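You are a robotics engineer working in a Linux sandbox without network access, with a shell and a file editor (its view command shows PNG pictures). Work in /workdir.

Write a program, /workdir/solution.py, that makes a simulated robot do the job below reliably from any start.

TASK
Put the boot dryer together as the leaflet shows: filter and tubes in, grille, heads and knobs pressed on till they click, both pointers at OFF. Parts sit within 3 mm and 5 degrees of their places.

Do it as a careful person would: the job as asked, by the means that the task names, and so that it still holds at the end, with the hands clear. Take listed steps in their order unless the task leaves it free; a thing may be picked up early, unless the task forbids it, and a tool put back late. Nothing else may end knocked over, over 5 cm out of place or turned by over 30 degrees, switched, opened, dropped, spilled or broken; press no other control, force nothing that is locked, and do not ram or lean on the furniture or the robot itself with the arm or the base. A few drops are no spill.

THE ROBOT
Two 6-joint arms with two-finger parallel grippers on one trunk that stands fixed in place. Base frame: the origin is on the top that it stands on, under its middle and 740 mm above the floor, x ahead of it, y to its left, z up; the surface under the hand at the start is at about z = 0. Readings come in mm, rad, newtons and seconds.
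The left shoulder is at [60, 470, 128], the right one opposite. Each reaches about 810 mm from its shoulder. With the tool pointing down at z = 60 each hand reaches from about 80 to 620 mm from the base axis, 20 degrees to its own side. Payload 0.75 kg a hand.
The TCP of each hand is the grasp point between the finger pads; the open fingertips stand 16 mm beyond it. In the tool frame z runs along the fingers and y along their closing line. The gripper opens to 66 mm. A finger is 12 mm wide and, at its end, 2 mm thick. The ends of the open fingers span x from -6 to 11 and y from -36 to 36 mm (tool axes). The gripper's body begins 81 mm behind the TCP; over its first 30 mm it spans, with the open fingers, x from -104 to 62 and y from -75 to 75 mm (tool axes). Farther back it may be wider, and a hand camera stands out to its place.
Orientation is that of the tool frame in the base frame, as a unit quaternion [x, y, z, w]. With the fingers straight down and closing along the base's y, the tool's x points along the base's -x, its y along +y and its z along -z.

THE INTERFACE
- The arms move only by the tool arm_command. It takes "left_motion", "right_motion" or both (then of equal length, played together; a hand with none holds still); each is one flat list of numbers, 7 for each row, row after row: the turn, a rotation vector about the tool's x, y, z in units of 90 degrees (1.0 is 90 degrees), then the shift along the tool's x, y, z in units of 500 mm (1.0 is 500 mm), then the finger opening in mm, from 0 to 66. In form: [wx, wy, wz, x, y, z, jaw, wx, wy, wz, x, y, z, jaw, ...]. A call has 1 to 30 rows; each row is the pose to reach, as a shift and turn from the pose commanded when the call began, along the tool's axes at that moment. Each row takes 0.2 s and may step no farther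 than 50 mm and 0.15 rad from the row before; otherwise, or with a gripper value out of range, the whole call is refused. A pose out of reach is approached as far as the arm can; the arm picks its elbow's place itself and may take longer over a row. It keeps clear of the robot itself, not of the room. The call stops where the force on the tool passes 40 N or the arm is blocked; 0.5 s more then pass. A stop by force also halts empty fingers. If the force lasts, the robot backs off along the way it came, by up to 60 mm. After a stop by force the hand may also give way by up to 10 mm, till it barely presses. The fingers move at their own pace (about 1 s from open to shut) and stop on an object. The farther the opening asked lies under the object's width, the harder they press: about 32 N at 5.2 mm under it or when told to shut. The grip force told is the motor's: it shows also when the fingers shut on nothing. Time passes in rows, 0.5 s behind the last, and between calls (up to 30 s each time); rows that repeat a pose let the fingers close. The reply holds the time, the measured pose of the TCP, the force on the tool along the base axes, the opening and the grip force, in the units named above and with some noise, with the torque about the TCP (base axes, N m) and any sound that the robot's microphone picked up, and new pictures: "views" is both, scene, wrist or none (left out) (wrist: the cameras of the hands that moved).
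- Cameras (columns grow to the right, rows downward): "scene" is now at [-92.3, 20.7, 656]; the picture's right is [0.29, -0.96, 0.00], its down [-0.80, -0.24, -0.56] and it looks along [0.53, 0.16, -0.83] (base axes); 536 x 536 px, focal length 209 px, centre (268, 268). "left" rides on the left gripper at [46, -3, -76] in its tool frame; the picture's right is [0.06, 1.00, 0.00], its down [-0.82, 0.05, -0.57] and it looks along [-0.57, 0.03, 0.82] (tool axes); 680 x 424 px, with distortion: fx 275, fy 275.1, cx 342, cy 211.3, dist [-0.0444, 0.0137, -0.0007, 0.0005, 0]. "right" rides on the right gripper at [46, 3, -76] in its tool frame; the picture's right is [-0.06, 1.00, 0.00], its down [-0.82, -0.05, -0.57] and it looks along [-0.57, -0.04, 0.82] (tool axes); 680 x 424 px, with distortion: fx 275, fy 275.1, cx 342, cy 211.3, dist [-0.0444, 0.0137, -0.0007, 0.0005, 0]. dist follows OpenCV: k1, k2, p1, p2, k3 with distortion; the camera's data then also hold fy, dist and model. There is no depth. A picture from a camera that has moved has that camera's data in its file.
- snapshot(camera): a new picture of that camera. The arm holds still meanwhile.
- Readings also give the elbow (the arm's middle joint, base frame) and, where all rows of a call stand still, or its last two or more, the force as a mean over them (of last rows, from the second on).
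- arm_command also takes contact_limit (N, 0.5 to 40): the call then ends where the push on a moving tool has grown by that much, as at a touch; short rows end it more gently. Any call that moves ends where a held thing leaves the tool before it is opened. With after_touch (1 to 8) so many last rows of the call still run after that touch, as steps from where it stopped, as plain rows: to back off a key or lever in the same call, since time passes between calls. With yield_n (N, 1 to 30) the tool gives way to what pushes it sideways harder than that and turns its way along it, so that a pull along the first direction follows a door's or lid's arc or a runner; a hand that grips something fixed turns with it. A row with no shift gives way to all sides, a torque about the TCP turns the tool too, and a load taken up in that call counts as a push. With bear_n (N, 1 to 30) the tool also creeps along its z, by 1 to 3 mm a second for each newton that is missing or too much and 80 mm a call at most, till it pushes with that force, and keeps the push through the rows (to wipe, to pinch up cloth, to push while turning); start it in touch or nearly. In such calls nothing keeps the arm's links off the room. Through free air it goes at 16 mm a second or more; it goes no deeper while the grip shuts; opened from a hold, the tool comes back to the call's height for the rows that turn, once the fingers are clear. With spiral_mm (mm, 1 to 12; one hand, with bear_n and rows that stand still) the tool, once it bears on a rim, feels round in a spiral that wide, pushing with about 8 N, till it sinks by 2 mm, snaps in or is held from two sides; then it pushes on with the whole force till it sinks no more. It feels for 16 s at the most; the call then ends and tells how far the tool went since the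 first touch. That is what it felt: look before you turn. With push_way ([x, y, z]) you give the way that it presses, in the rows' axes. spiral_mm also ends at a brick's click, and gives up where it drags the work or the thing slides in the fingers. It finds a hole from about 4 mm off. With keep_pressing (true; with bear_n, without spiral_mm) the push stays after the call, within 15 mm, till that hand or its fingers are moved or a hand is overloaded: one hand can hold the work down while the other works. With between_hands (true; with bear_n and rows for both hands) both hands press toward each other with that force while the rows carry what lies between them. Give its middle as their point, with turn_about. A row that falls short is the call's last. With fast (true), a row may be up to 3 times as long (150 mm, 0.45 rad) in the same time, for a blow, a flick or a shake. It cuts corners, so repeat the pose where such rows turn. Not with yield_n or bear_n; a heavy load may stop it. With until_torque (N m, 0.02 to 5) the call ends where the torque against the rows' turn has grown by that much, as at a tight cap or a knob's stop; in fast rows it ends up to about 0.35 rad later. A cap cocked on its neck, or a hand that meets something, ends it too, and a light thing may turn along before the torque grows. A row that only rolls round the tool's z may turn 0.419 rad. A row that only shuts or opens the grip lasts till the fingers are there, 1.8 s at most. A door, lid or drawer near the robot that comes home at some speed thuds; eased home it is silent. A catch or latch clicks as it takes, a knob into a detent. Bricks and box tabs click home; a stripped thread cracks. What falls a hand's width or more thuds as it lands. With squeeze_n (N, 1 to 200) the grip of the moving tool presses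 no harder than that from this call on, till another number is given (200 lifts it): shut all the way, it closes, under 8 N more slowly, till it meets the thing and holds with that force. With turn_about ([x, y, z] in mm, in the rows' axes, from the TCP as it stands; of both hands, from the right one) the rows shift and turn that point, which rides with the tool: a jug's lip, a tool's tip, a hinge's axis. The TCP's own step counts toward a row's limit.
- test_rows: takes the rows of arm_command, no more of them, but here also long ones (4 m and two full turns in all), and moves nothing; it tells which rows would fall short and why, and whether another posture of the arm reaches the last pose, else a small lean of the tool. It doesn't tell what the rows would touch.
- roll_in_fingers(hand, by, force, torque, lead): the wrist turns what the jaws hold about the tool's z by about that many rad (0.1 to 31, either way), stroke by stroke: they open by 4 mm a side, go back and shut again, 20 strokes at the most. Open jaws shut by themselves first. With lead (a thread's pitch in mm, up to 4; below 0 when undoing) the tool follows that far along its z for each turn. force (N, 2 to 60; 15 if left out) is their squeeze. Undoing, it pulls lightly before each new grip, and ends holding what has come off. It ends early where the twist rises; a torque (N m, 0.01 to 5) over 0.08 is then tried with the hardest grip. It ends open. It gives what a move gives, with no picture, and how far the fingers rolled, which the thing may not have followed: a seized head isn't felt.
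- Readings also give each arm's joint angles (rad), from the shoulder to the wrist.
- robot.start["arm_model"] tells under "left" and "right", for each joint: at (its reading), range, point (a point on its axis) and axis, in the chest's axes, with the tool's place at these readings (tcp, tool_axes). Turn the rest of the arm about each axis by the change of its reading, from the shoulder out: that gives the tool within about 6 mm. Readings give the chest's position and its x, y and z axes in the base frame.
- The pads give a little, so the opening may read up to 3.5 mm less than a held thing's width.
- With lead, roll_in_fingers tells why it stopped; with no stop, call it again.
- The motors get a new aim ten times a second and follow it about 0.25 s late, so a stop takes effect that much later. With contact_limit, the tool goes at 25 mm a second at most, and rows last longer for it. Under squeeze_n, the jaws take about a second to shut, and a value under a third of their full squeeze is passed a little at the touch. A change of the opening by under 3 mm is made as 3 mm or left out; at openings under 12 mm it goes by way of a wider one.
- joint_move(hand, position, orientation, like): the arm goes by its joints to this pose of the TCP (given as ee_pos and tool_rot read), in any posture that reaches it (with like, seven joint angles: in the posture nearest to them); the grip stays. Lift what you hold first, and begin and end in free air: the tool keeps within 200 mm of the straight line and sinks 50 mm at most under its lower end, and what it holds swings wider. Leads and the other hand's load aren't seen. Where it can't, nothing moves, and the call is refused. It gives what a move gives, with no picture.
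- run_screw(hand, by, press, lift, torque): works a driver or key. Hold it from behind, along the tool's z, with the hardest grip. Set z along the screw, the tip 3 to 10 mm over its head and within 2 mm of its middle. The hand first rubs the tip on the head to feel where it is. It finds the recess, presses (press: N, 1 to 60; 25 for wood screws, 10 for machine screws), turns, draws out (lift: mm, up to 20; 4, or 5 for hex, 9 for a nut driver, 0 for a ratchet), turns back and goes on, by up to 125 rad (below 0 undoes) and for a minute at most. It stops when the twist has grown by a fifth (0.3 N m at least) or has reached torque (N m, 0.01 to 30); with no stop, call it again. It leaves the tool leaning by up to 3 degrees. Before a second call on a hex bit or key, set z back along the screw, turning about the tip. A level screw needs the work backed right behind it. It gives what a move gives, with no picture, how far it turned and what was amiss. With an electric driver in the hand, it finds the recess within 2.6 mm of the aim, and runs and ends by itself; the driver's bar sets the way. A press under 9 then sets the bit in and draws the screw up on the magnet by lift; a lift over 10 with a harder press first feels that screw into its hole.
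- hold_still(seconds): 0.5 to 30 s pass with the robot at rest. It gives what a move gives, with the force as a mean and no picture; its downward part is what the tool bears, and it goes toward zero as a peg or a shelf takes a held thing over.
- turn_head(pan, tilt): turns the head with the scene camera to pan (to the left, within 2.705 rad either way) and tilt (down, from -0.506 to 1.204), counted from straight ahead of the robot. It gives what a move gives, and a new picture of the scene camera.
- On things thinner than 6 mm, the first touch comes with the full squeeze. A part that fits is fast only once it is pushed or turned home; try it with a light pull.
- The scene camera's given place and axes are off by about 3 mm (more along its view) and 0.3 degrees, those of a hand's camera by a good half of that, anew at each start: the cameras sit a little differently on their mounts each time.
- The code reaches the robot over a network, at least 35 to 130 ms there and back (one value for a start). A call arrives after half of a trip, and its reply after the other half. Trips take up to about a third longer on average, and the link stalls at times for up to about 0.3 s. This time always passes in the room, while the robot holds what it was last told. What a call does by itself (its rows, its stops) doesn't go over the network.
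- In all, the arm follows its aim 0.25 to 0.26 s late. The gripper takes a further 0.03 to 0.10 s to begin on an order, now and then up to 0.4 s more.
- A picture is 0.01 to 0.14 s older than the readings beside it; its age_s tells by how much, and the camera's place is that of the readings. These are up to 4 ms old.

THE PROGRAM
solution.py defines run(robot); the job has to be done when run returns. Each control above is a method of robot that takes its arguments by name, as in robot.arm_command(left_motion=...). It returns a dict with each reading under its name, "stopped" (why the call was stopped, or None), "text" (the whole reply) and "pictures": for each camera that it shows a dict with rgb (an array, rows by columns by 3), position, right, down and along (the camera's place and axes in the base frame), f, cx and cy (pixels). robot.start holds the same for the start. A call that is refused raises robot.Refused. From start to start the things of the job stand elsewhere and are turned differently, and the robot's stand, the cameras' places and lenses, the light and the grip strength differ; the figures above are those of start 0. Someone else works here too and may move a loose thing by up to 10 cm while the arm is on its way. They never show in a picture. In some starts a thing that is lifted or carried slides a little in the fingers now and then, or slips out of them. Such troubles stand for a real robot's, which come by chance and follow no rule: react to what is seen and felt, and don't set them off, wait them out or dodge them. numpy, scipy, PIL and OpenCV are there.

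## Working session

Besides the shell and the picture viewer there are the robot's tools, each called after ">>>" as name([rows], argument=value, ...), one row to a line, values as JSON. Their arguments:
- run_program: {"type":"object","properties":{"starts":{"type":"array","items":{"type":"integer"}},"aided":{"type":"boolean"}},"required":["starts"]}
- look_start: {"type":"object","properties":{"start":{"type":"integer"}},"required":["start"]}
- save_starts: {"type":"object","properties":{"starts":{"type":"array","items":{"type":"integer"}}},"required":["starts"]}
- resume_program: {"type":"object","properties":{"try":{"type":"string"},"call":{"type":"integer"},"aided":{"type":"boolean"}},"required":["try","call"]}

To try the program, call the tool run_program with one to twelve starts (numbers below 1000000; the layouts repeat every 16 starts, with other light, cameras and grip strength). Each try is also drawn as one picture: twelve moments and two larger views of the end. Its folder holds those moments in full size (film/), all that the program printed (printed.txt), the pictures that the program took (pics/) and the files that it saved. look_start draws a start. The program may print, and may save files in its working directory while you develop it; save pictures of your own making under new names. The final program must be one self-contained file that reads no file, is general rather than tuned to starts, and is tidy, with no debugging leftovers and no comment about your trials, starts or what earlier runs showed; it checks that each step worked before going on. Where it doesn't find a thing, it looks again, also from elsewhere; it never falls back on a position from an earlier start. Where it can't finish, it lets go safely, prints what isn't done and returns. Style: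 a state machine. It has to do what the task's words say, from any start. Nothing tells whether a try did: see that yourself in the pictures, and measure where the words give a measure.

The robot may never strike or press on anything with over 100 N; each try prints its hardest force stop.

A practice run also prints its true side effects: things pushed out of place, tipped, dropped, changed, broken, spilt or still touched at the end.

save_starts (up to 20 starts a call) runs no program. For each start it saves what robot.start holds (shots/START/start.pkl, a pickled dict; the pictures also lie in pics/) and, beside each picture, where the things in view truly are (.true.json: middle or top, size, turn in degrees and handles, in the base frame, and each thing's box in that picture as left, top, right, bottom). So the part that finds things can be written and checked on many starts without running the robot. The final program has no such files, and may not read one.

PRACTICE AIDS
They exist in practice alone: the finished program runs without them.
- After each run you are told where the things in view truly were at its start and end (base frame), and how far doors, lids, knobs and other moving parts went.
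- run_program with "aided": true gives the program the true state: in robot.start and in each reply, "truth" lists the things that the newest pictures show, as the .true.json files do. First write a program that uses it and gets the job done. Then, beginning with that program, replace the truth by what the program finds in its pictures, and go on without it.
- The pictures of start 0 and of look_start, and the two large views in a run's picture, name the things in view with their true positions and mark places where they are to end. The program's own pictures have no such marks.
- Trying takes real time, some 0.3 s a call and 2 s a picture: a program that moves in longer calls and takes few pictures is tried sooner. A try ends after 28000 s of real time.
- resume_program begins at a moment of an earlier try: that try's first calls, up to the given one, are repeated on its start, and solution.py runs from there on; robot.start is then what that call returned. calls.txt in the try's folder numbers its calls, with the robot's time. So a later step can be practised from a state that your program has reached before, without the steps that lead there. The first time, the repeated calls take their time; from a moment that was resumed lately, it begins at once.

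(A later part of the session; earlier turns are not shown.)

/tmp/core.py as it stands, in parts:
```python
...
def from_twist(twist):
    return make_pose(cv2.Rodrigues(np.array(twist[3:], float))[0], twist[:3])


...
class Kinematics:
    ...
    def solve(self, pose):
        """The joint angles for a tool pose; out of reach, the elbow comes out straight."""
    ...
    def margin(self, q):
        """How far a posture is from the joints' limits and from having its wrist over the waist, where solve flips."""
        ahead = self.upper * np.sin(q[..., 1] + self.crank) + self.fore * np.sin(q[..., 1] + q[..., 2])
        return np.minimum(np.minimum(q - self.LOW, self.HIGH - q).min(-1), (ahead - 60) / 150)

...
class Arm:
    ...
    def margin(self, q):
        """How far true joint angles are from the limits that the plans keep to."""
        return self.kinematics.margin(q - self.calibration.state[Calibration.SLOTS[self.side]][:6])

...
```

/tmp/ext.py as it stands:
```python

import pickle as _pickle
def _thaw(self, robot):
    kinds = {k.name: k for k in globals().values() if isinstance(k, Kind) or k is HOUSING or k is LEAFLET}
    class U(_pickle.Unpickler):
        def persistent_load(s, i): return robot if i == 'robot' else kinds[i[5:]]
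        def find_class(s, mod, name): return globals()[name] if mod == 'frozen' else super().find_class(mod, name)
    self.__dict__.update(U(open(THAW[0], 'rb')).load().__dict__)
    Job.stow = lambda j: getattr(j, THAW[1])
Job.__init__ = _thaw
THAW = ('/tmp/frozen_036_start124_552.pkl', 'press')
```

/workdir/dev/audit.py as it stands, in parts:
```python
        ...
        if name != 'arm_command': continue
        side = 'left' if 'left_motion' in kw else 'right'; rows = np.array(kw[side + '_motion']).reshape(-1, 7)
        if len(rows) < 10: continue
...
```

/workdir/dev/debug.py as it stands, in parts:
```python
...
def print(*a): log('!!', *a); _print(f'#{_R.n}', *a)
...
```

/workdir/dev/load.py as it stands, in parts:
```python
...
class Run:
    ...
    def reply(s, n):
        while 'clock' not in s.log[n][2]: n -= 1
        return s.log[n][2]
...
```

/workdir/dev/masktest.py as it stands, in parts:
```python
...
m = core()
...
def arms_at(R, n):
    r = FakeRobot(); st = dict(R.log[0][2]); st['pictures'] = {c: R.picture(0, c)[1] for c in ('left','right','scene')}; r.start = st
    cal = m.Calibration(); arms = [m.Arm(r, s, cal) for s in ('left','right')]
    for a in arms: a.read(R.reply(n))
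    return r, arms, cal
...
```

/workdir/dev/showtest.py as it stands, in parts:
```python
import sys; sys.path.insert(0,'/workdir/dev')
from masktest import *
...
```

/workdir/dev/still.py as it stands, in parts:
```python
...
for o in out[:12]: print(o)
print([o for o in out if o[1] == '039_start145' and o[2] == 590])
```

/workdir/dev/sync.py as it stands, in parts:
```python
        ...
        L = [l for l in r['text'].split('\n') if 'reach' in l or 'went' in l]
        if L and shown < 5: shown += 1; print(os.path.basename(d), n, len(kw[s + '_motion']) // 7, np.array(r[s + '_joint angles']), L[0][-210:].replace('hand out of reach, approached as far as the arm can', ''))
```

```bash
cd /workdir && f=runs/045_start421/trace.txt; grep -n "cpu=\|^!!\|RESULT\|heard\|stopped" $f | grep -v "CALIBRATE\|SURVEY\|CHOOSE\|TAKE\|LIFT\|RELEASE\|VERIFY" | cut -c1-170 | sed -n '12,60p'
```

```text
106:#97 t=169.9 cpu=19 PRESS
119:   #110 t=184.9 arm_command {} | heard: snap
125:   RESULT filter grille@[449.7   1.4  79.6] lean 0 yaw -27.7 rel [-0.1 -0.1  0.1] survey turn -119.8 
130:#117 t=198.3 cpu=21 APPROACH right heat knob@[ 170.4 -106.2   10.2] lean 0 yaw 0.0 tilt 10 aside=False
134:#121 t=207.0 cpu=21 APPROACH right heat knob@[ 173.  -104.3   10.1] lean 0 yaw -75.8 tilt 20 aside=False
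145:#135 t=225.3 cpu=22 CARRY
146:   #136 t=228.4 arm_command {} | heard: thud / stopped in row 10 (right hand): the held thing left the tool; the commanded pose is now the measured one
147:!! carry: the part slipped out of the fingers
148:#136 t=228.4 cpu=22 FOLLOW_SLIP
150:#136 t=228.4 cpu=22 RECOVER
155:#141 t=239.0 cpu=23 SEARCH
170:#170 t=328.4 cpu=34 APPROACH right heat knob@[140.9 -95.9  10.2] lean 0 yaw 0.0 tilt 10 aside=False
174:#174 t=342.1 cpu=34 INSPECT
177:#176 t=344.7 cpu=38 APPROACH right heat knob@[141.2 -95.1  10.5] lean 180 yaw 0.0 tilt 123 aside=True
191:#189 t=363.4 cpu=39 PUT_ASIDE
202:#203 t=393.4 cpu=40 APPROACH right heat knob@[ 280. -300.   16.] lean 90 yaw 0.0 tilt 44 aside=False
213:#215 t=408.1 cpu=41 CARRY
218:#218 t=417.0 cpu=42 ALIGN
224:#223 t=422.2 cpu=42 PRESS
238:   #237 t=438.4 arm_command {} | heard: snap
244:   RESULT heat knob@[461.6 -66.7  77.3] lean 1 yaw -88.7 rel [-1.1  0.2  1. ] survey turn 179.3 
249:#243 t=450.2 cpu=43 APPROACH right heat knob@[461.7 -65.7  76.3] lean 0 yaw -88.7 tilt 10 aside=False
256:#252 t=464.8 cpu=44 TWIST
281:   RESULT heat knob@[462.1 -65.5  75.4] lean 2 yaw -135.3 rel [ 0.  -0.1 -0.8] survey turn 132.7 
286:#274 t=490.5 cpu=46 APPROACH right heat knob@[461.8 -65.6  76.3] lean 0 yaw -135.3 tilt 20 aside=False
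293:#283 t=505.0 cpu=46 TWIST
324:   RESULT heat knob@[461.9 -65.6  76.4] lean 1 yaw 175.2 rel [-0.   0.   0.1] survey turn 83.1 
329:#308 t=533.7 cpu=48 APPROACH right heat knob@[461.8 -65.6  76.3] lean 0 yaw 175.2 tilt 10 aside=False
336:#318 t=549.3 cpu=49 TWIST
362:   RESULT heat knob@[462.  -65.6  75.6] lean 1 yaw 128.6 rel [ 0.  -0.1 -0.7] survey turn 36.6 
367:#341 t=576.1 cpu=51 APPROACH right heat knob@[461.7 -65.7  76.3] lean 0 yaw 128.6 tilt 20 aside=False
374:#350 t=590.3 cpu=51 TWIST
398:   RESULT heat knob@[461.8 -65.6  76.3] lean 1 yaw 92.8 rel [-0.  0.  0.] survey turn 0.7 
403:#370 t=614.6 cpu=53 APPROACH left timer knob@[ 236.2 -131.8   10.2] lean 0 yaw 0.0 tilt 20 aside=False
407:#374 t=625.5 cpu=54 APPROACH left timer knob@[ 238.8 -130.6   10.4] lean 0 yaw -161.2 tilt 20 aside=False
418:#388 t=638.9 cpu=54 CARRY
423:#390 t=645.1 cpu=55 ALIGN
429:#399 t=654.3 cpu=55 PRESS
447:   #417 t=673.2 arm_command {} | heard: snap
453:   RESULT timer knob@[456.3  70.2  77.3] lean 1 yaw 152.6 rel [ 0.5 -0.4  1.1] survey turn 60.6 
458:#424 t=686.5 cpu=56 APPROACH left timer knob@[455.9  69.9  76.2] lean 0 yaw 152.6 tilt 10 aside=False
465:#437 t=705.2 cpu=57 TWIST
490:   RESULT timer knob@[456.2  70.   76.5] lean 2 yaw 104.2 rel [0.4 0.  0.2] survey turn 12.2 
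495:#458 t=729.8 cpu=59 APPROACH left timer knob@[456.1  69.9  76.2] lean 0 yaw 104.2 tilt 20 aside=False
502:#469 t=746.1 cpu=59 TWIST
520:   RESULT timer knob@[456.3  69.8  76.6] lean 1 yaw 91.2 rel [0.1 0.2 0.3] survey turn -0.8 
525:#482 t=762.3 cpu=61 APPROACH right glove tube@[229.  150.4  55. ] lean 0 yaw 0.0 tilt 30 aside=False
536:#495 t=783.0 cpu=62 CARRY
541:#497 t=790.2 cpu=63 ALIGN
```

```bash
cd /workdir && python3 - <<'E'
import sys; sys.path.insert(0,'/workdir/dev')
from showtest import *
for name, n in (('039_start145', 613), ('039_start145', 690), ('043_start307', 297), ('039_start145', 589), ('039_start144', 443), ('045_start421', 140)):
    R = Run(name); r, arms, cal = arms_at(R, n - 1); kw = R.log[n][1]; side = 'left' if 'left_motion' in kw else 'right'; arm = arms[side == 'right']
    rows = np.array(kw[side + '_motion']).reshape(-1, 7); P = np.array([arm.reading @ m.from_twist(np.r_[row[3:6] * 500, row[:3] * np.pi / 2]) for row in rows]); Q = arm.kinematics.solve(P)
    i = arm.kinematics.margin(Q).argmin(); print(name, n, 'row', i, 'of', len(Q), Q[i], 'from', arm.q, 'to', R.log[n][2][side + '_joint angles'], 'dt', round(R.log[n][2]['clock'] - R.reply(n - 1)['clock'], 1))
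E
```

```text
039_start145 613 row 8 of 20 [ 0.69  0.44  0.2  -0.1   2.01 -2.24] from [ 0.36  0.44  0.64 -0.05  2.02 -2.79] to [0.871, 0.595, 0.0, 0.356, -0.052, 1.958, -2.18] dt 4.9
039_start145 690 row 2 of 15 [ 1.18  0.66  0.2  -0.07  2.01 -0.02] from [ 1.05  0.51  0.45 -0.06  1.91 -0.03] to [1.292, 0.471, 0.0, 0.777, -0.065, 1.658, -0.007] dt 3.6
043_start307 297 row 5 of 30 [ 0.86 -0.52  0.95  0.42  1.65  1.88] from [ 0.73 -0.43  1.01  0.47  1.67  1.74] to [1.105, 0.202, 0.0, 1.306, 0.353, 0.942, 2.351] dt 6.6
039_start145 589 row 21 of 30 [ 1.32  0.55  0.35 -0.15  1.8   0.12] from [ 0.74  0.05  1.2  -0.32  1.93  1.31] to [1.325, 0.323, 0.0, 1.068, -0.168, 1.346, 0.171] dt 6.7
039_start144 443 row 29 of 30 [1.03 0.47 0.42 0.06 2.   2.84] from [1.37 0.13 1.07 0.05 2.03 0.8 ] to [1.025, 0.447, 0.0, 0.45, 0.065, 1.991, 2.827] dt 7.0
045_start421 140 row 0 of 29 [ 1.41  0.36  0.86 -0.24  2.16  2.41] from [ 1.43  0.37  0.85 -0.24  2.16  2.45] to [-0.209, -0.328, 0.0, 1.484, -0.002, 1.962, -0.216] dt 6.5
```

```bash
cd /workdir && ls && wc -l src/*.py && cat dev/build.sh
```

```text
dev
pics
runs
shots
solution.py
src
start0
   155 src/a_geometry.py
   176 src/b_shapes.py
   234 src/c_vision.py
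   285 src/d_finding.py
   248 src/e_arm.py
   282 src/f_plan.py
   160 src/g_bench.py
   647 src/h_job.py
  2187 total
#!/bin/bash
# build.sh [dev|final] [ext.py]
cd /workdir
if [ "$1" = final ]; then cat src/*.py > solution.py; else cat src/*.py $2 dev/debug.py | sed 's/^            found.append(part)$/            found.append(part); part.rating = max(ratings)/' > solution.py; fi
python3 -c "import solution"
```

```bash
cd /workdir && cat src/f_plan.py
```

```text
# ---------------------------------------------------------------- planning

POST = (np.array([0.0, 0.0, 0.0]), np.array([-160.0, 0.0, 640.0]), 42.0)
POST_FOOT = (0, 0, 50, -10, 12)


def hand_balls(gap):
    """Balls (x, y, z, radius) that cover the hand. The camera guides the fingertips, so they need less room."""
    finger = [(x, gap / 2 + y, z, radius) for y, z, radius, xs in (
        (1, 15, -3, (-5, 10)), (4, 2, -1, (-5, 9)), (8, -14, 5, (-7, 9)), (14, -32, 13, (-8, 10)),
        (22, -55, 21, (-4, 4))) for x in xs]
    body = [(x, y, -96, 15) for x in (-50, -18, 15, 47) for y in (-60, -30, 0, 30, 60)]
    body += [(x, y, z, 16) for x, z in ((-88, -98), (-95, -118)) for y in (-15, 15)]
    body += [(46, 0, -84, 14), (0, -62, -87, 14), (0, 62, -87, 14)]
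    wrist = [(0, 0, -135, 48), (-60, 0, -135, 40), (0, 0, -190, 50)]
    return np.array(finger + [(x, -y, z, radius) for x, y, z, radius in finger] + body + wrist, float)


def part_balls(kind, pose):
    angles = np.arange(8) * math.pi / 4
    heights = np.linspace(3, kind.height - 3, 2 + int(kind.height // 35))
    points = [((kind.radius - 3) * math.cos(a), (kind.radius - 3) * math.sin(a), z) for a in angles for z in heights]
    return np.c_[apply(pose, points), np.full(len(points), 4.0)]


def box_distance(excess):
    return np.linalg.norm(np.maximum(excess, 0), axis=-1) + np.minimum(excess.max(-1), 0)


def cylinder_distance(points, x, y, radius, bottom, top):
    return box_distance(np.stack([np.hypot(points[..., 0] - x, points[..., 1] - y) - radius,
                                  np.abs(points[..., 2] - (bottom + top) / 2) - (top - bottom) / 2], -1))


def rod_distance(points, start, end, radius):
    axis = end - start
    share = np.clip(((points - start) * axis).sum(-1) / (axis ** 2).sum(-1), 0, 1)
    return np.linalg.norm(points - start - share[..., None] * axis, axis=-1) - radius


def thing_distance(points, thing):
    own = apply(inverse(thing.pose), points)
    if thing.kind is LEAFLET:
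        return LEAFLET.distance(own)
    if thing.kind is HOUSING:
        box = box_distance(np.abs(own - (HOUSING.LOW + HOUSING.HIGH) / 2) - (HOUSING.HIGH - HOUSING.LOW) / 2)
        return np.min([box] + [cylinder_distance(own, *solid) for solid in HOUSING.solids + HOUSING.SHAFTS], 0)
    return cylinder_distance(own, 0, 0, thing.kind.radius, 0, thing.kind.height)


def grip_pose(tilt, tips):
    """The tool's pose in a part's frame, leaning toward x, with the fingertips that far above the part's bottom."""
    overhang = (16 - PAD) * math.cos(tilt) + max(11 * math.sin(tilt), -6 * math.sin(tilt))
    return shift(z=tips + overhang) @ spin(1, math.pi - tilt) @ shift(z=-PAD)


def opening_for(kind):
    return min(OPEN, 2 * kind.radius + 12)


@dataclass
class Grasp:
    """An arm and its tool's pose in the frame of the part to be picked up, or a stack of such poses."""
    arm: Arm
    tool: np.ndarray
    cost: float


class Planner:
    """Finds grasps and routes that keep the arms clear of everything known. It works with true joint angles.

    The hands stay above its floor. After setbacks it shuns the tool poses at which a pick has failed, its whim adds
    a random share to the costs, and its daring is how much less room than usual will do to pick a part up.
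    """
    ROOM = 5.0
    STANDOFF = 70.0
    TILTS = np.array([10, 20, 0, 30, 37, 44, 50, 57, -12, 65, -25, 75, 90, -40, -55, -70, -90]) * DEG
    BEARINGS = np.arange(30) * 12 * DEG

    def __init__(self, arms, things):
        self.arms, self.things = arms, things
        self.floor = self.whim = self.daring = 0.0
        self.shunned = []
        self.random = np.random.default_rng(0)

    def clearance(self, arm, q, gap, load=None, between=None, without=(), parked=False):
        """The least room round the arm for each of a stack of joint vectors.

        The load is a set of balls in the tool's frame; the thing named by between may lie between the fingers.
        """
        elbow, wrist, tool = arm.kinematics.frames(q)
        shoulder, elbow, wrist = arm.kinematics.shoulder, elbow[:, None, :3, 3], wrist[:, None, :3, 3]
        balls = hand_balls(gap) if load is None else np.vstack([hand_balls(gap), load])
        hand = np.einsum("nij,kj->nki", tool[:, :3, :3], balls[:, :3]) + tool[:, None, :3, 3]
        shares = np.linspace(0.2, 1, 6)[:, None]
        points = np.concatenate([hand, shoulder + shares * (elbow - shoulder), wrist + shares * (elbow - wrist)], 1)
        radii = np.r_[balls[:, 3], np.full(12, 42.0)]

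        room = np.min([points[..., 2], rod_distance(points, *POST), cylinder_distance(points, *POST_FOOT)], 0)
        for thing in self.things:
            if thing not in without:
                distance = thing_distance(points, thing)
                if thing is between:
                    distance[:, :20] = np.inf
                room = np.minimum(room, distance)
        for other in self.arms:
            if other is not arm:
                joints = other.kinematics.frames(other.rest if parked else other.kinematics.solve(other.pose))
                corners = [other.kinematics.shoulder] + [frame[:3, 3] for frame in joints]
                for start, end, radius in zip(corners, corners[1:], (55, 55, 110)):
                    room = np.minimum(room, rod_distance(points, start, end, radius))
        own = np.min([cylinder_distance(hand, *shoulder[:2], 112, -10, 90), rod_distance(hand, shoulder, elbow, 45),
                      hand[..., 2] - self.floor], 0)
        room[:, :len(balls)] = np.minimum(room[:, :len(balls)], own)
        return (room - radii).min(1)

    def rate(self, arm, tracks, gap, slack=0.0, **options):
        """The cost of each track (a short run of tool poses); infinite where the arm can't follow it freely."""
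        q = arm.kinematics.solve(tracks)
        margin = arm.margin(q).min(1)
        good = (margin > -0.015 * slack) & (np.abs(np.diff(q, axis=1)).max((1, 2), initial=0) < 0.9)
        cost = np.full(len(tracks), np.inf)
        if good.any():
            q, margin = q[good], margin[good]
            room = self.clearance(arm, q.reshape(-1, 6), gap, parked=True, **options).reshape(len(q), -1).min(1)
            strain = 4 * np.maximum(0.3 - margin, 0) + 0.5 * np.abs(q[..., 3]).max(1) + 0.1 * np.abs(q[..., 5]).max(1)
            cost[good] = np.where(room > self.ROOM - slack, 30 / np.clip(room, 1, 25) + strain, np.inf)
        return cost

    def pick_costs(self, arm, part, tools, slack=0.0):
        poses = part.pose @ tools
        tracks = np.stack([poses @ shift(z=-self.STANDOFF), poses @ shift(z=-30), poses, moved(poses, (0, 0, 45))], 1)
        level, cost = np.abs(poses[:, 2, 1]) < 0.12, np.full(len(tools), np.inf)
        cost[level] = self.rate(arm, tracks[level], opening_for(part.kind), self.daring + slack, between=part)
        for failed in self.shunned:
            apart = np.abs(poses - failed)
            cost += 6 * ((apart[:, :3, :3].max((1, 2)) < 0.4) & (apart[:, :3, 3].max(1) < 25))
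        return cost

    def place_costs(self, arm, part, goal, tools, slack=0.0):
        poses = moved(goal, part.kind.proud * UP) @ tools
        tracks = np.stack([moved(poses, (0, 0, 65)), moved(poses, (0, 0, 30)), poses, poses @ shift(z=-50)], 1)
        level, cost = np.abs(poses[:, 2, 1]) < 0.2, np.full(len(tools), np.inf)
        cost[level] = self.rate(arm, tracks[level], opening_for(part.kind), slack, without=(part,))
        return cost

    def holds(self, kind, steepest=90.0, by_foot=False):
        """The ways to hold a kind of part, each from all sides."""
        holds, end = [], kind.flip if by_foot else np.eye(4)
        tilts = self.TILTS[np.abs(self.TILTS) <= steepest * DEG]
        for tilt, arm, tips in itertools.product(tilts, self.arms, kind.grips):
            tool = grip_pose(tilt, tips)
            camera = tool @ arm.mount
            foot_unseen = unit(inverse(camera)[:3, 3])[2] < math.cos(37 * DEG)
            seat_hidden = np.hypot(*camera[:2, 3]) < kind.radius + 4
            cost = 1.5 * abs(tilt - 15 * DEG) + 1.5 * (tilt < 0) + 2.5 * foot_unseen + 6 * seat_hidden
            holds.append(Grasp(arm, end @ spin(2, self.BEARINGS) @ tool, cost + self.random.uniform(0, self.whim)))
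        return holds

    def misturn(self, part):
        """What it costs for a part to arrive turned by each of the bearings."""
        return np.abs(wrap(self.BEARINGS)) * 4 + 3 * (self.BEARINGS > 0) if part.aimed else 0 * self.BEARINGS

    def grasp(self, part, goal, holds=None):
        """The best grasp that takes the part to the goal, or None."""
        best = Grasp(None, None, np.inf)
        for hold in self.holds(part.kind, part.kind.steepest) if holds is None else holds:
            cost = hold.cost + (self.pick_costs(hold.arm, part, hold.tool) if hold.cost + 2.4 < best.cost else np.inf)
            if np.min(cost) + 1.2 < best.cost:
                placing = self.place_costs(hold.arm, part, goal, hold.tool)
                cost += [(np.roll(placing, -side) + self.misturn(part)).min() for side in range(len(placing))]
                if cost.min() < best.cost:
                    best = Grasp(hold.arm, hold.tool[cost.argmin()], cost.min())
        return best if best.arm else None

    def arrival(self, arm, part, goal, tool):
        """The turn about its axis with which the held part is best set down at the goal, or None."""
        turns = spin(2, self.BEARINGS)
        cost = self.place_costs(arm, part, goal, turns @ tool, slack=3.0) + self.misturn(part)
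        return turns[cost.argmin()] if cost.min() < np.inf else None

    def rests(self, part):
        """Poses at free spots of the table where the part may be put aside, standing ones first."""
        spots = grid(np.arange(130, 460, 30), np.arange(-330, 340, 30), [20])
        room = np.min([thing_distance(spots, thing) for thing in self.things if thing is not part]
                      + [rod_distance(spots, *POST)]
                      + [cylinder_distance(spots, *arm.kinematics.shoulder[:2], 140, 0, 90) for arm in self.arms], 0)
        worth, chosen = np.minimum(room, 130) - 0.1 * np.linalg.norm(spots - part.pose[:3, 3], axis=1), []
        for index in np.argsort(-worth):
            apart = np.linalg.norm(spots[chosen] - spots[index], axis=1)
            if room[index] > part.kind.radius + 35 and (apart > 85).all():
                chosen.append(index)
        standing = [shift(*spots[index, :2]) for index in chosen[:8]]
        lying = shift(z=part.kind.radius) @ spin(1, math.pi / 2) @ inverse(part.kind.middle)
        return standing + [shift(*spots[index, :2]) @ spin(2, angle) @ lying
                           for index in chosen[:4] if room[index] > part.kind.height / 2 + 30
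                           for angle in np.arange(8) * math.pi / 4]

    def ways_aside(self, part, rests):
        """Those of the rests that the part can be taken to, each with its grasp."""
        holds = [hold for hold in self.holds(part.kind) + self.holds(part.kind, by_foot=True)
                 if self.pick_costs(hold.arm, part, hold.tool).min() < np.inf]
        for rest in rests:
            grasp = self.grasp(part, rest, holds)
            if grasp:
                yield grasp, rest

    def clear_away(self, part, neighbour):
        """A grasp and a rest that take the part well away from its neighbour, or None."""
        rests = [rest for rest in self.rests(part) if thing_distance(rest[:3, 3], neighbour) > 160]
        return next(self.ways_aside(part, rests), None)

    def relay(self, part, goal):
        """A grasp and a rest on the table from which the part can go on to the goal or be stood up; or None."""
        kind, start, plans = part.kind, part.pose, []
        holds = [hold for hold in self.holds(kind, kind.steepest)
                 if self.place_costs(hold.arm, part, goal, hold.tool).min() < np.inf]
        for grasp, rest in self.ways_aside(part, self.rests(part)):
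            if plans and lean(rest) > 1:
                break
            part.pose = rest
            onward = self.grasp(part, goal, holds) or (
                lean(rest) > 1 and not kind.bore and self.grasp(part, shift(*rest[:2, 3]), self.holds(kind)))
            part.pose = start
            if onward:
                plans.append((grasp.cost + onward.cost, grasp, rest))
        return min(plans, key=lambda plan: plan[0])[1:] if plans else None

    def blocked_by(self, part, goal, others):
        """Whether the part could be taken if the others weren't there."""
        everything = list(self.things)
        self.things[:] = [thing for thing in everything if thing not in others]
        free = self.grasp(part, goal) or self.relay(part, goal)
        self.things[:] = everything
        return bool(free)

    def route(self, arm, goal, gap, load=None, without=()):
        """Joint readings that lead to the tool pose with room to spare, or None."""
        start, end = arm.kinematics.solve(arm.pose), arm.kinematics.solve(goal)
        ends = arm.kinematics.forward(np.array([start, end]))[:, :3, 3]
        snug = self.clearance(arm, np.array([start, end]), gap, load, without=without)

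        def cost(first, last):
            reach = np.abs(last - first) @ (550, 550, 400, 150, 200, 100)
            q = np.linspace(first, last, 3 + int(reach / 25))
            margin = arm.margin(q)
            if margin.min() < min(margin[0], margin[-1], 0) - 0.03:
                return np.inf
            away = np.linalg.norm(arm.kinematics.forward(q)[:, None, :3, 3] - ends, axis=-1)
            needed = np.minimum((snug - 4 + 0.25 * np.maximum(away - 15, 0)).min(1), 28)
            return reach + 150 if (self.clearance(arm, q, gap, load, without=without) > needed).all() else np.inf

        if cost(start, end) < np.inf:
            return [arm.calibration.readings_for(arm, goal)]
        exits, entries = [(0.0, start)], [(0.0, end)]
        for attempt in range(9):
            for anchor, found, other in ((start, exits, end), (end, entries, start)):
                for via in self.detours(arm, anchor, other, attempt):
                    found.append((cost(anchor, via), via))
                found[:] = sorted((item for item in found if item[0] < np.inf), key=lambda item: item[0])
            pairs = sorted(((a + b + np.abs(p - r) @ (550, 550, 400, 150, 200, 100), i, j)
                            for i, (a, p) in enumerate(exits) for j, (b, r) in enumerate(entries)))
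            tried = pairs[:40] + [pairs[k] for k in np.sort(self.random.choice(len(pairs), min(60, len(pairs)), False))]
            for _, i, j in tried:
                if cost(exits[i][1], entries[j][1]) < np.inf:
                    vias = [exits[i][1]] * (i > 0) + [entries[j][1]] * (j > 0) + [end]
                    return [arm.calibration.readings_for(arm, arm.kinematics.forward(via)) for via in vias]
        return None

    def detours(self, arm, anchor, other, attempt):
        """Postures above the anchor: straight up at first, then drawn back along the fingers, then scattered."""
        pose = arm.kinematics.forward(anchor)
        if attempt < 2:
            ways = grid((40, 90, 150), (0, 50, 110)) if attempt else grid([0], (40, 80, 130, 190, 260))
            vias = arm.kinematics.solve(np.array([moved(pose @ shift(z=-back), rise * UP) for back, rise in ways]))
        else:
            vias = anchor + self.random.uniform(0, 0.6, (14, 1)) * (other - anchor)
            vias += self.random.normal((0, -0.3, 0, 0, 0, 0), (0.1, 0.2, 0.25, 0.1, 0.2, 0.1), (14, 6)) \
                * (0.5 + 0.2 * attempt)
        return vias[arm.margin(vias) > 0]
```

```bash
cd /workdir && cat src/e_arm.py && cat dev/routetest.py
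```

```text
# ---------------------------------------------------------------- where the hands truly are

class Calibration:
    """A Kalman filter over the errors of both arms and the poses of the dryer and of the part being watched.

    An arm's errors are its joint offsets, its sag, a shift of its base, its camera's mount, and a rest that
    fades as the hand travels.
    """
    REST = np.array([0.6] * 3 + [0.25 * DEG] * 3)
    ARM = np.r_[0.012, 0.012, 0.02, 0.05, 0.05, 0.05, 0.005, 0.012, 0.012, 0.012, 5, 5, 3, 1.2, 1.2, 1.5,
                0.004, 0.004, 0.004, REST]
    SLOTS = {"left": slice(0, 25), "right": slice(25, 50), "dryer": slice(50, 56), "part": slice(56, 62)}

    def __init__(self):
        self.state = np.zeros(62)
        self.covariance = spread(*self.ARM, *self.ARM, *np.ones(12))
        self.watched = {}

    def true_pose(self, arm, q, errors=None):
        errors = self.state[self.SLOTS[arm.side]] if errors is None else errors
        tool = arm.kinematics.forward(q + self.joint_errors(arm, q, errors))
        return moved(tool, errors[10:13]) @ from_twist(errors[13:19] + errors[19:])

    @staticmethod
    def joint_errors(arm, q, errors):
        return errors[:6] + np.r_[0, errors[6:10] * arm.kinematics.gravity(q), 0]

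    def readings_for(self, arm, pose):
        errors = self.state[self.SLOTS[arm.side]]
        true = q = arm.kinematics.solve(moved(pose @ inverse(from_twist(errors[13:19] + errors[19:])), -errors[10:13]))
        for _ in range(2):
            q = true - self.joint_errors(arm, q, errors)
        return q

    def travelled(self, arm, distance):
        rest = np.arange(62)[self.SLOTS[arm.side]][19:]
        kept = math.exp(-distance / 300)
        self.state[rest] *= kept
        self.covariance[rest] *= kept
        self.covariance[:, rest] *= kept
        self.covariance[rest, rest] += (1 - kept ** 2) * self.REST ** 2

    def forget(self, arm):
        self.reset(arm.side, spread(*self.ARM))

    def watch(self, slot, thing, covariance):
        """Starts afresh on a thing whose pose is known that well."""
        self.watched[slot] = thing
        self.reset(slot, covariance)

    def reset(self, slot, covariance):
        span = self.SLOTS[slot]
        self.state[span] = 0
        self.covariance[span] = 0
        self.covariance[:, span] = 0
        self.covariance[span, span] = covariance

    def loosen(self, slot, covariance):
        self.covariance[self.SLOTS[slot], self.SLOTS[slot]] += covariance

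    def expectation(self, arm, slot):
        """How the errors show as a twist of the watched thing, seen from the hand, and how large that may be."""
        span, pose = self.SLOTS[arm.side], self.watched[slot].pose
        errors = self.state[span]
        back = inverse(pose) @ self.true_pose(arm, arm.q)
        jacobian = np.zeros((6, 62))
        jacobian[:, self.SLOTS[slot]] = np.eye(6)
        jacobian[:, span] = np.array([to_twist(back @ inverse(self.true_pose(arm, arm.q, errors + nudge)) @ pose)
                                      for nudge in np.eye(25) * 1e-4]).T / 1e-4
        return jacobian, jacobian @ self.covariance @ jacobian.T

    def update(self, jacobian, expected, fit):
        gain = self.covariance @ jacobian.T @ inverse(expected)
        self.state += gain @ fit.twist
        self.covariance -= gain @ (expected - fit.covariance) @ gain.T
        self.covariance = (self.covariance + self.covariance.T) / 2
        for slot, thing in self.watched.items():
            thing.pose = thing.pose @ from_twist(self.state[self.SLOTS[slot]])
            self.state[self.SLOTS[slot]] = 0


# ---------------------------------------------------------------- moving an arm

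OPEN = 66.0
PAD = 8.0


class Hindered(Exception):
    """The work can't go on as planned."""


class Slipped(Hindered):
    """The held part has left the fingers."""


class Arm:
    """One arm. Its soft joints trail the command by their sag and by their friction, which both are allowed for."""
    SAG = np.array([0, 0.008, 0, 0, 0.004, 0])
    FRICTION = np.array([0.0025, 0.008, 0.005, 0.001, 0.002, 0.002])
    STIFFNESS = np.array([270, 270, 270, 90, 90, 90]) * 1000.0

    def __init__(self, robot, side, calibration):
        self.robot, self.side, self.calibration = robot, side, calibration
        start = robot.start
        self.kinematics = Kinematics(start["arm_model"][side], np.round(start["chest position"]))
        self.q = None
        self.read(start)
        self.command = self.reading.copy()
        self.drag = np.zeros(6)
        self.jaw = min(self.gap, OPEN)
        self.clicked = self.calibrated = False
        self.rest = self.kinematics.solve(shift(300, self.kinematics.shoulder[1] * 1.1, 350) @ spin(1, math.pi))
        self.view = View(start["pictures"][side])
        self.mount = inverse(self.reading) @ self.view.pose

    def read(self, reply):
        side, before = self.side, self.q
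        self.reading = make_pose(Rotation.from_quat(reply[side + "_tool_rot"]).as_matrix(), reply[side + "_ee_pos"])
        self.q = self.kinematics.solve(self.reading)
        self.gap = reply[side + "_finger_gap"]
        self.force = np.array(reply[side + "_contact_force"])
        if before is not None:
            self.calibration.travelled(self, 1 + np.abs(self.q - before) @ (300, 300, 300, 100, 100, 50))

    @property
    def pose(self):
        return self.calibration.true_pose(self, self.q)

    @property
    def parked(self):
        return np.abs(self.q - self.rest).max() < 0.2

    def margin(self, q):
        """How far true joint angles are from the limits that the plans keep to."""
        return self.kinematics.margin(q - self.calibration.state[Calibration.SLOTS[self.side]][:6])

    def play(self, poses, **options):
        """Commands the poses, one for each row, in the readings' own frame."""
        for first in range(0, len(poses), 30):
            batch, rows = poses[first:first + 30], []
            trail = self.kinematics.solve(self.command) - self.q - self.drag
            for pose in batch:
                twist = to_twist(inverse(self.command) @ pose)
                rows += [*(twist[3:] / (math.pi / 2)), *(twist[:3] / 500), self.jaw]
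            reply = self.robot.arm_command(**{self.side + "_motion": [float(value) for value in rows]}, **options)
            self.read(reply)
            for sound in re.findall(r"\b(snap|pop)\b", "".join(re.findall("heard:.*", reply["text"]))):
                self.clicked = sound == "snap"
            for change in np.diff(self.kinematics.solve(np.array([self.command, *batch])), axis=0):
                self.drag = np.clip(self.drag + change, -self.FRICTION, self.FRICTION)
            self.command = batch[-1]
            if "now the measured one" in reply["text"]:
                self.command = self.reading.copy()
            elif "out of reach" in reply["text"]:
                self.command = self.kinematics.forward(self.q + trail + self.drag)
            if reply["stopped"] and "left the tool" in reply["stopped"]:
                raise Slipped("the part slipped out of the fingers")
            if reply["stopped"]:
                raise Hindered(f"the {self.side} arm was stopped: {reply['stopped']}")

    def check_arrival(self, command):
        """A stretched arm may hang well below its command in free air, so that counts for less."""
        x, y, z = (self.kinematics.forward(self.q - self.SAG + self.drag) - command)[:3, 3]
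        if math.hypot(x, y, max(z, -0.55 * z)) > 19:
            raise Hindered(f"the {self.side} arm is held up")

    def glide(self, goal, step=20.0, rest=1):
        """Takes the command along a straight line."""
        twist = to_twist(inverse(self.command) @ goal)
        count = max(1, math.ceil(max(np.linalg.norm(twist[:3]) / step, np.linalg.norm(twist[3:]) / 0.1)))
        self.play([self.command @ from_twist(twist * (row + 1) / count) for row in range(count)] + [goal] * rest)

    def travel(self, route):
        """Runs through joint readings on straight lines in joint space, easing in and out at each."""
        poses, start = [], self.kinematics.solve(self.command)
        for goal in route:
            goal, count = goal - self.SAG + self.FRICTION * np.sign(goal - start), 1
            while True:
                share = np.linspace(0, 1, count + 1)
                share -= 0.6 * np.sin(2 * math.pi * share) / (2 * math.pi)
                leg = self.kinematics.forward(start + share[:, None] * (goal - start))
                steps = inverse(leg[:-1]) @ leg[1:]
                if (np.linalg.norm(steps[:, :3, 3], axis=1).max() < 32 and np.abs(goal - start).max() / count < 0.12
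                        and Rotation.from_matrix(steps[:, :3, :3]).magnitude().max() < 0.13):
                    break
                count += 1
            poses += [*leg[1:], leg[-1]]
            start = goal
        self.play(poses)
        self.check_arrival(poses[-1])

    def trail_toward(self, pose):
        """How far the joints will trail their command on the way to a true pose."""
        way = self.calibration.readings_for(self, pose) - self.q
        turnover = (self.FRICTION * np.sign(way) - self.drag) * np.minimum(np.abs(way) / 0.005, 1)
        return self.kinematics.solve(self.command) - self.q + turnover

    def reaches(self, pose):
        """Whether the hand can go to a true pose in a straight line."""
        goal = self.calibration.readings_for(self, pose)
        return (lean(inverse(self.pose) @ pose) < 0.5 and np.abs(goal - self.q).max() < 1.2
                and self.kinematics.margin(goal) > -0.25)

    def move(self, pose, step=20.0):
        """Moves a short way through free air to a true pose."""
        if not self.reaches(pose):
            raise Hindered(f"the {self.side} hand can't get there in a straight line")
        command = self.kinematics.forward(self.calibration.readings_for(self, pose) + self.trail_toward(pose))
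        self.glide(command, step)
        self.check_arrival(command)

    def settle(self, pose, point, across, tries=5):
        """Moves to a true pose and corrects till a point of the tool's frame is that near its place, sideways."""
        for _ in range(tries):
            self.move(pose)
            miss = apply(self.pose, point) - apply(pose, point)
            if np.hypot(*miss[:2]) < across and abs(miss[2]) < 1.5:
                break

    def push(self, pose, trail, force):
        """Aims at a true pose with the trail of free air, and loads the joints so that the pads press straight down."""
        goal = self.calibration.readings_for(self, pose)
        heights = (self.kinematics.forward(goal + 1e-4 * np.eye(7, 6, -1)) @ (0, 0, PAD, 1))[:, 2]
        torque = -force * (heights[1:] - heights[0]) / 1e-4
        self.glide(self.kinematics.forward(goal + trail + torque / self.STIFFNESS), step=6)

    def relax(self):
        """Takes the command back to where the arm is, so that it presses on nothing."""
        self.glide(self.kinematics.forward(self.q - self.SAG), step=8)
        self.drag[:] = 0

    def set_jaw(self, opening):
        self.jaw = opening
        self.play([self.command], squeeze_n=200)

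    def ease_grip(self):
        """Lets the fingers press so lightly, till they are next set, that they can slide along what they hold."""
        self.play([self.command] * 2, squeeze_n=2)

    def look(self):
        self.view = view = View(self.robot.snapshot(camera=self.side)["pictures"][self.side])
        self.reading = view.pose @ inverse(self.mount)
        self.q = self.kinematics.solve(self.reading)
        view.pose = self.pose @ self.mount
        view.cover_fingers(self.mount, self.gap)
        return view


import sys; sys.path.insert(0,'/workdir/dev')
from showtest import *
import time
R = Run('045_start414')
r, arms, cal = arms_at(R, 369); arm = arms[0]; k = arm.kinematics
S = pickle.load(open(R.dir + '/states.pkl', 'rb')); st = [s for s in S if s[0] <= 369][-1]
things = [m.Thing(KINDS[n], p) for n, p in st[2]]
def radial(q): return k.upper * np.sin(q[..., 1] + k.crank) + k.fore * np.sin(q[..., 1] + q[..., 2])
print('upper', k.upper, 'fore', k.fore, 'hand', k.hand, 'crank', k.crank, 'rest r', radial(arm.rest))
bad = none = 0; t = time.time(); N = int(sys.argv[1]); L = []
for seed in range(N):
    pl = m.Planner(arms, things); pl.random = np.random.default_rng(seed)
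    route = pl.route(arm, k.forward(arm.rest), 66)
    if route is None: none += 1; continue
    Q = np.vstack([np.linspace(a, b, 60) for a, b in zip([arm.q] + route, route)])
    c = pl.clearance(arm, Q, 66).min(); L.append(sum(np.abs(b - a) @ (550, 550, 400, 150, 200, 100) for a, b in zip([arm.q] + route, route)))
    if c < 5 or k.margin(Q).min() < -0.05 or radial(Q).min() < 40: bad += 1; print(seed, 'clearance', round(c), 'r', radial(Q).min().round(), np.round(route, 2).tolist())
print('bad', bad, 'none', none, 'of', N, 'time', (time.time() - t) / N, 'length', np.percentile(L, [10, 50, 90, 100]))
```

```bash
cd /workdir && cat src/g_bench.py
```

```text
# ---------------------------------------------------------------- what is on the table

@dataclass(eq=False)
class Step:
    """A part to be put in: its seat on its host, and how far above the seat it first meets the host."""
    kind: Kind
    seat: np.ndarray
    entry: float
    below: "Step" = None
    part: Thing = None
    sits: np.ndarray = None


def leaflet_steps():
    deck = HOUSING.DECK
    glove_tubes = [Step(GLOVE_TUBE, shift(x, 3, deck), 22) for x in (-124, 124)]
    boot_tubes = [Step(BOOT_TUBE, shift(x, 43, deck), 22) for x in (-60, 60)]
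    return [Step(FILTER, shift(0, -38, deck), 12), Step(GRILLE, shift(0, -38, deck), 12),
            Step(HEAT_KNOB, shift(-68, -48, deck), 15), Step(TIMER_KNOB, shift(68, -48, deck), 15),
            *glove_tubes, *boot_tubes,
            *[Step(GLOVE_HEAD, shift(z=94.4), 15.6, tube) for tube in glove_tubes],
            *[Step(BOOT_HEAD, shift(z=149.2), 15.8, tube) for tube in boot_tubes]]


def ball_points(balls):
    balls = np.array(balls, float)
    return (balls[:, None, :3] + balls[:, None, 3:] * unit(grid(*[(-1, 0, 1)] * 3))).reshape(-1, 3)


class Bench:
    """What is known of the things on the table, kept up to date from the pictures."""
    SURE, LIKELY = 1.15, 0.95

    def __init__(self, robot, arms, calibration):
        self.robot, self.arms, self.calibration = robot, arms, calibration
        self.steps = leaflet_steps()
        self.missing = [step.kind for step in self.steps]
        self.things = []
        self.dryer = self.leaflet = self.held = None

    @property
    def loose(self):
        placed_already = [self.dryer, self.leaflet, self.held] + [step.part for step in self.steps]
        return [thing for thing in self.things if thing not in placed_already]

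    def host(self, step):
        return step.below.part if step.below else self.dryer

    def goal(self, step):
        return self.host(step).pose @ step.seat

    def follow_dryer(self):
        for step in self.steps:
            if step.part:
                step.part.pose = self.goal(step) @ step.sits

    def lose(self, part):
        self.things.remove(part)
        self.missing.append(part.kind)
        for step in self.steps:
            if step.part is part:
                step.part = None

    def mask_robot(self, view, looking=None):
        post = [(*POST[1] * share, 21) for share in np.linspace(0, 0.85, 8)]
        pieces = [circle(0, 0, 56, 0)[:, :3], ball_points(post)]
        for arm in self.arms:
            x, y, _ = shoulder = arm.kinematics.shoulder
            pieces += [np.vstack([circle(x, y, radius, z)[:, :3] for radius, z in ((118, 0), (118, 14), (80, 120))]),
                       grid([x - 250, x - 60], [y - 70, y + 70], [0, 40])]
            elbow, wrist, tool = arm.kinematics.frames(arm.kinematics.solve(arm.pose))
            pieces.append(ball_points([(*shoulder, 50), (*elbow[:3, 3], 90)]))
            if arm is not looking:
                hand = hand_balls(arm.gap)
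                hand = np.c_[apply(tool, hand[:, :3]), np.maximum(hand[:, 3], 4) + 8]
                fore = [(*elbow[:3, 3], 55), (*wrist[:3, 3], 55)]
                pieces += [ball_points(balls) for balls in (fore, hand[:10], hand[10:20], hand[20:])]
        for piece in pieces:
            view.covered |= view.hull(piece)
        return view

    def scene(self):
        return self.mask_robot(View(self.robot.snapshot(camera="scene")["pictures"]["scene"]))

    def dryer_stayed(self, view):
        """False if the picture shows that the dryer isn't where it is thought to be."""
        view.blockers = self.things
        fit = fit_thing(view, self.dryer, spread(3, 3, 0.1, 0.001, 0.001, 0.012))
        return not fit or fit.count < 80 or (fit.matched > 0.55 and np.linalg.norm(fit.twist[:2]) < 7)

    def find_fixtures(self, view):
        """Looks for the dryer and the leaflet where they aren't known or have moved; tells whether both are known."""
        if not self.dryer:
            pose = Finder(view, []).find_dryer(PartSearch.MIDDLE, PartSearch.REACH, np.arange(0, 360, 8) * DEG)
            if pose is None:
                return False
            self.dryer = Thing(HOUSING, pose)
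            self.things.append(self.dryer)
            self.calibration.watch("dryer", self.dryer, spread(1, 1, 0.1, 0.001, 0.001, 0.006))
        elif not self.dryer_stayed(view):
            before = self.dryer.pose
            pose = Finder(view, []).find_dryer(before[:2, 3], 160, heading(before) + np.arange(-48, 49, 8) * DEG)
            if pose is None:
                return False
            self.dryer.pose = pose
            self.calibration.watch("dryer", self.dryer, spread(2.5, 2.5, 0.1, 0.001, 0.001, 0.012))
            self.follow_dryer()
        if not self.leaflet:
            pose = Finder(view, [self.dryer]).find_leaflet(self.dryer.pose[:2, 3], 400)
            if pose is None:
                return False
            self.leaflet = Thing(LEAFLET, pose)
            self.things.append(self.leaflet)
        return True

    def shows(self, view, part):
        """False if the picture shows that the part isn't where it is thought to be."""
        finder = Finder(view, [thing for thing in self.things if thing is not part])
        finder.taken, core = cv2.dilate(finder.taken, None), spine(part.kind, part.pose)
        likeness = view.lookup(cv2.dilate(finder.maps[part.kind.colour], None), view.project(core))
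        if (likeness[finder.sharpness(core) > 0] > 0.3).all():
            return True
        fit = refine_pose(view, part, doubt_about(part, 2, 0.02), np.zeros(6))
        return bool(fit) and fit.matched > 0.55

    def review(self, view):
        """Counts the parts that have gone from their places as missing."""
        finder = Finder(view, [self.dryer])
        gone = [step for step in self.steps if step.part and step.kind.bore and finder.vacant(self.goal(step))]
        gone += [step for step in self.steps if step.part and step.below in gone]
        for part in [step.part for step in gone] + [part for part in self.loose if not self.shows(view, part)]:
            self.lose(part)

    def search(self, views, least):
        """Looks for the missing parts, and again with what has been found out of the way."""
        seats = [(step.kind, self.goal(step)) for step in self.steps if self.host(step) and not step.part]
        found = PartSearch(views, self.things, seats).find(self.missing, least) if self.missing else []
        for part in found:
            self.missing.remove(part.kind)
            self.things.append(part)
        if found:
            self.search(views, least)

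    def observe(self, arm, view, slot):
        """Corrects the arm's errors and a watched thing's pose by a picture from the hand.

        It tells whether the thing shows in its place, and gives None if too little of that place is in view.
        """
        view.blockers, view.pose = self.things, arm.pose @ arm.mount
        jacobian, expected = self.calibration.expectation(arm, slot)
        fit = fit_thing(view, self.calibration.watched[slot], expected)
        if not fit or fit.count < 40:
            return None
        if fit.matched < 0.5:
            return False
        self.calibration.update(jacobian, expected, fit)
        view.pose = arm.pose @ arm.mount
        return True
```

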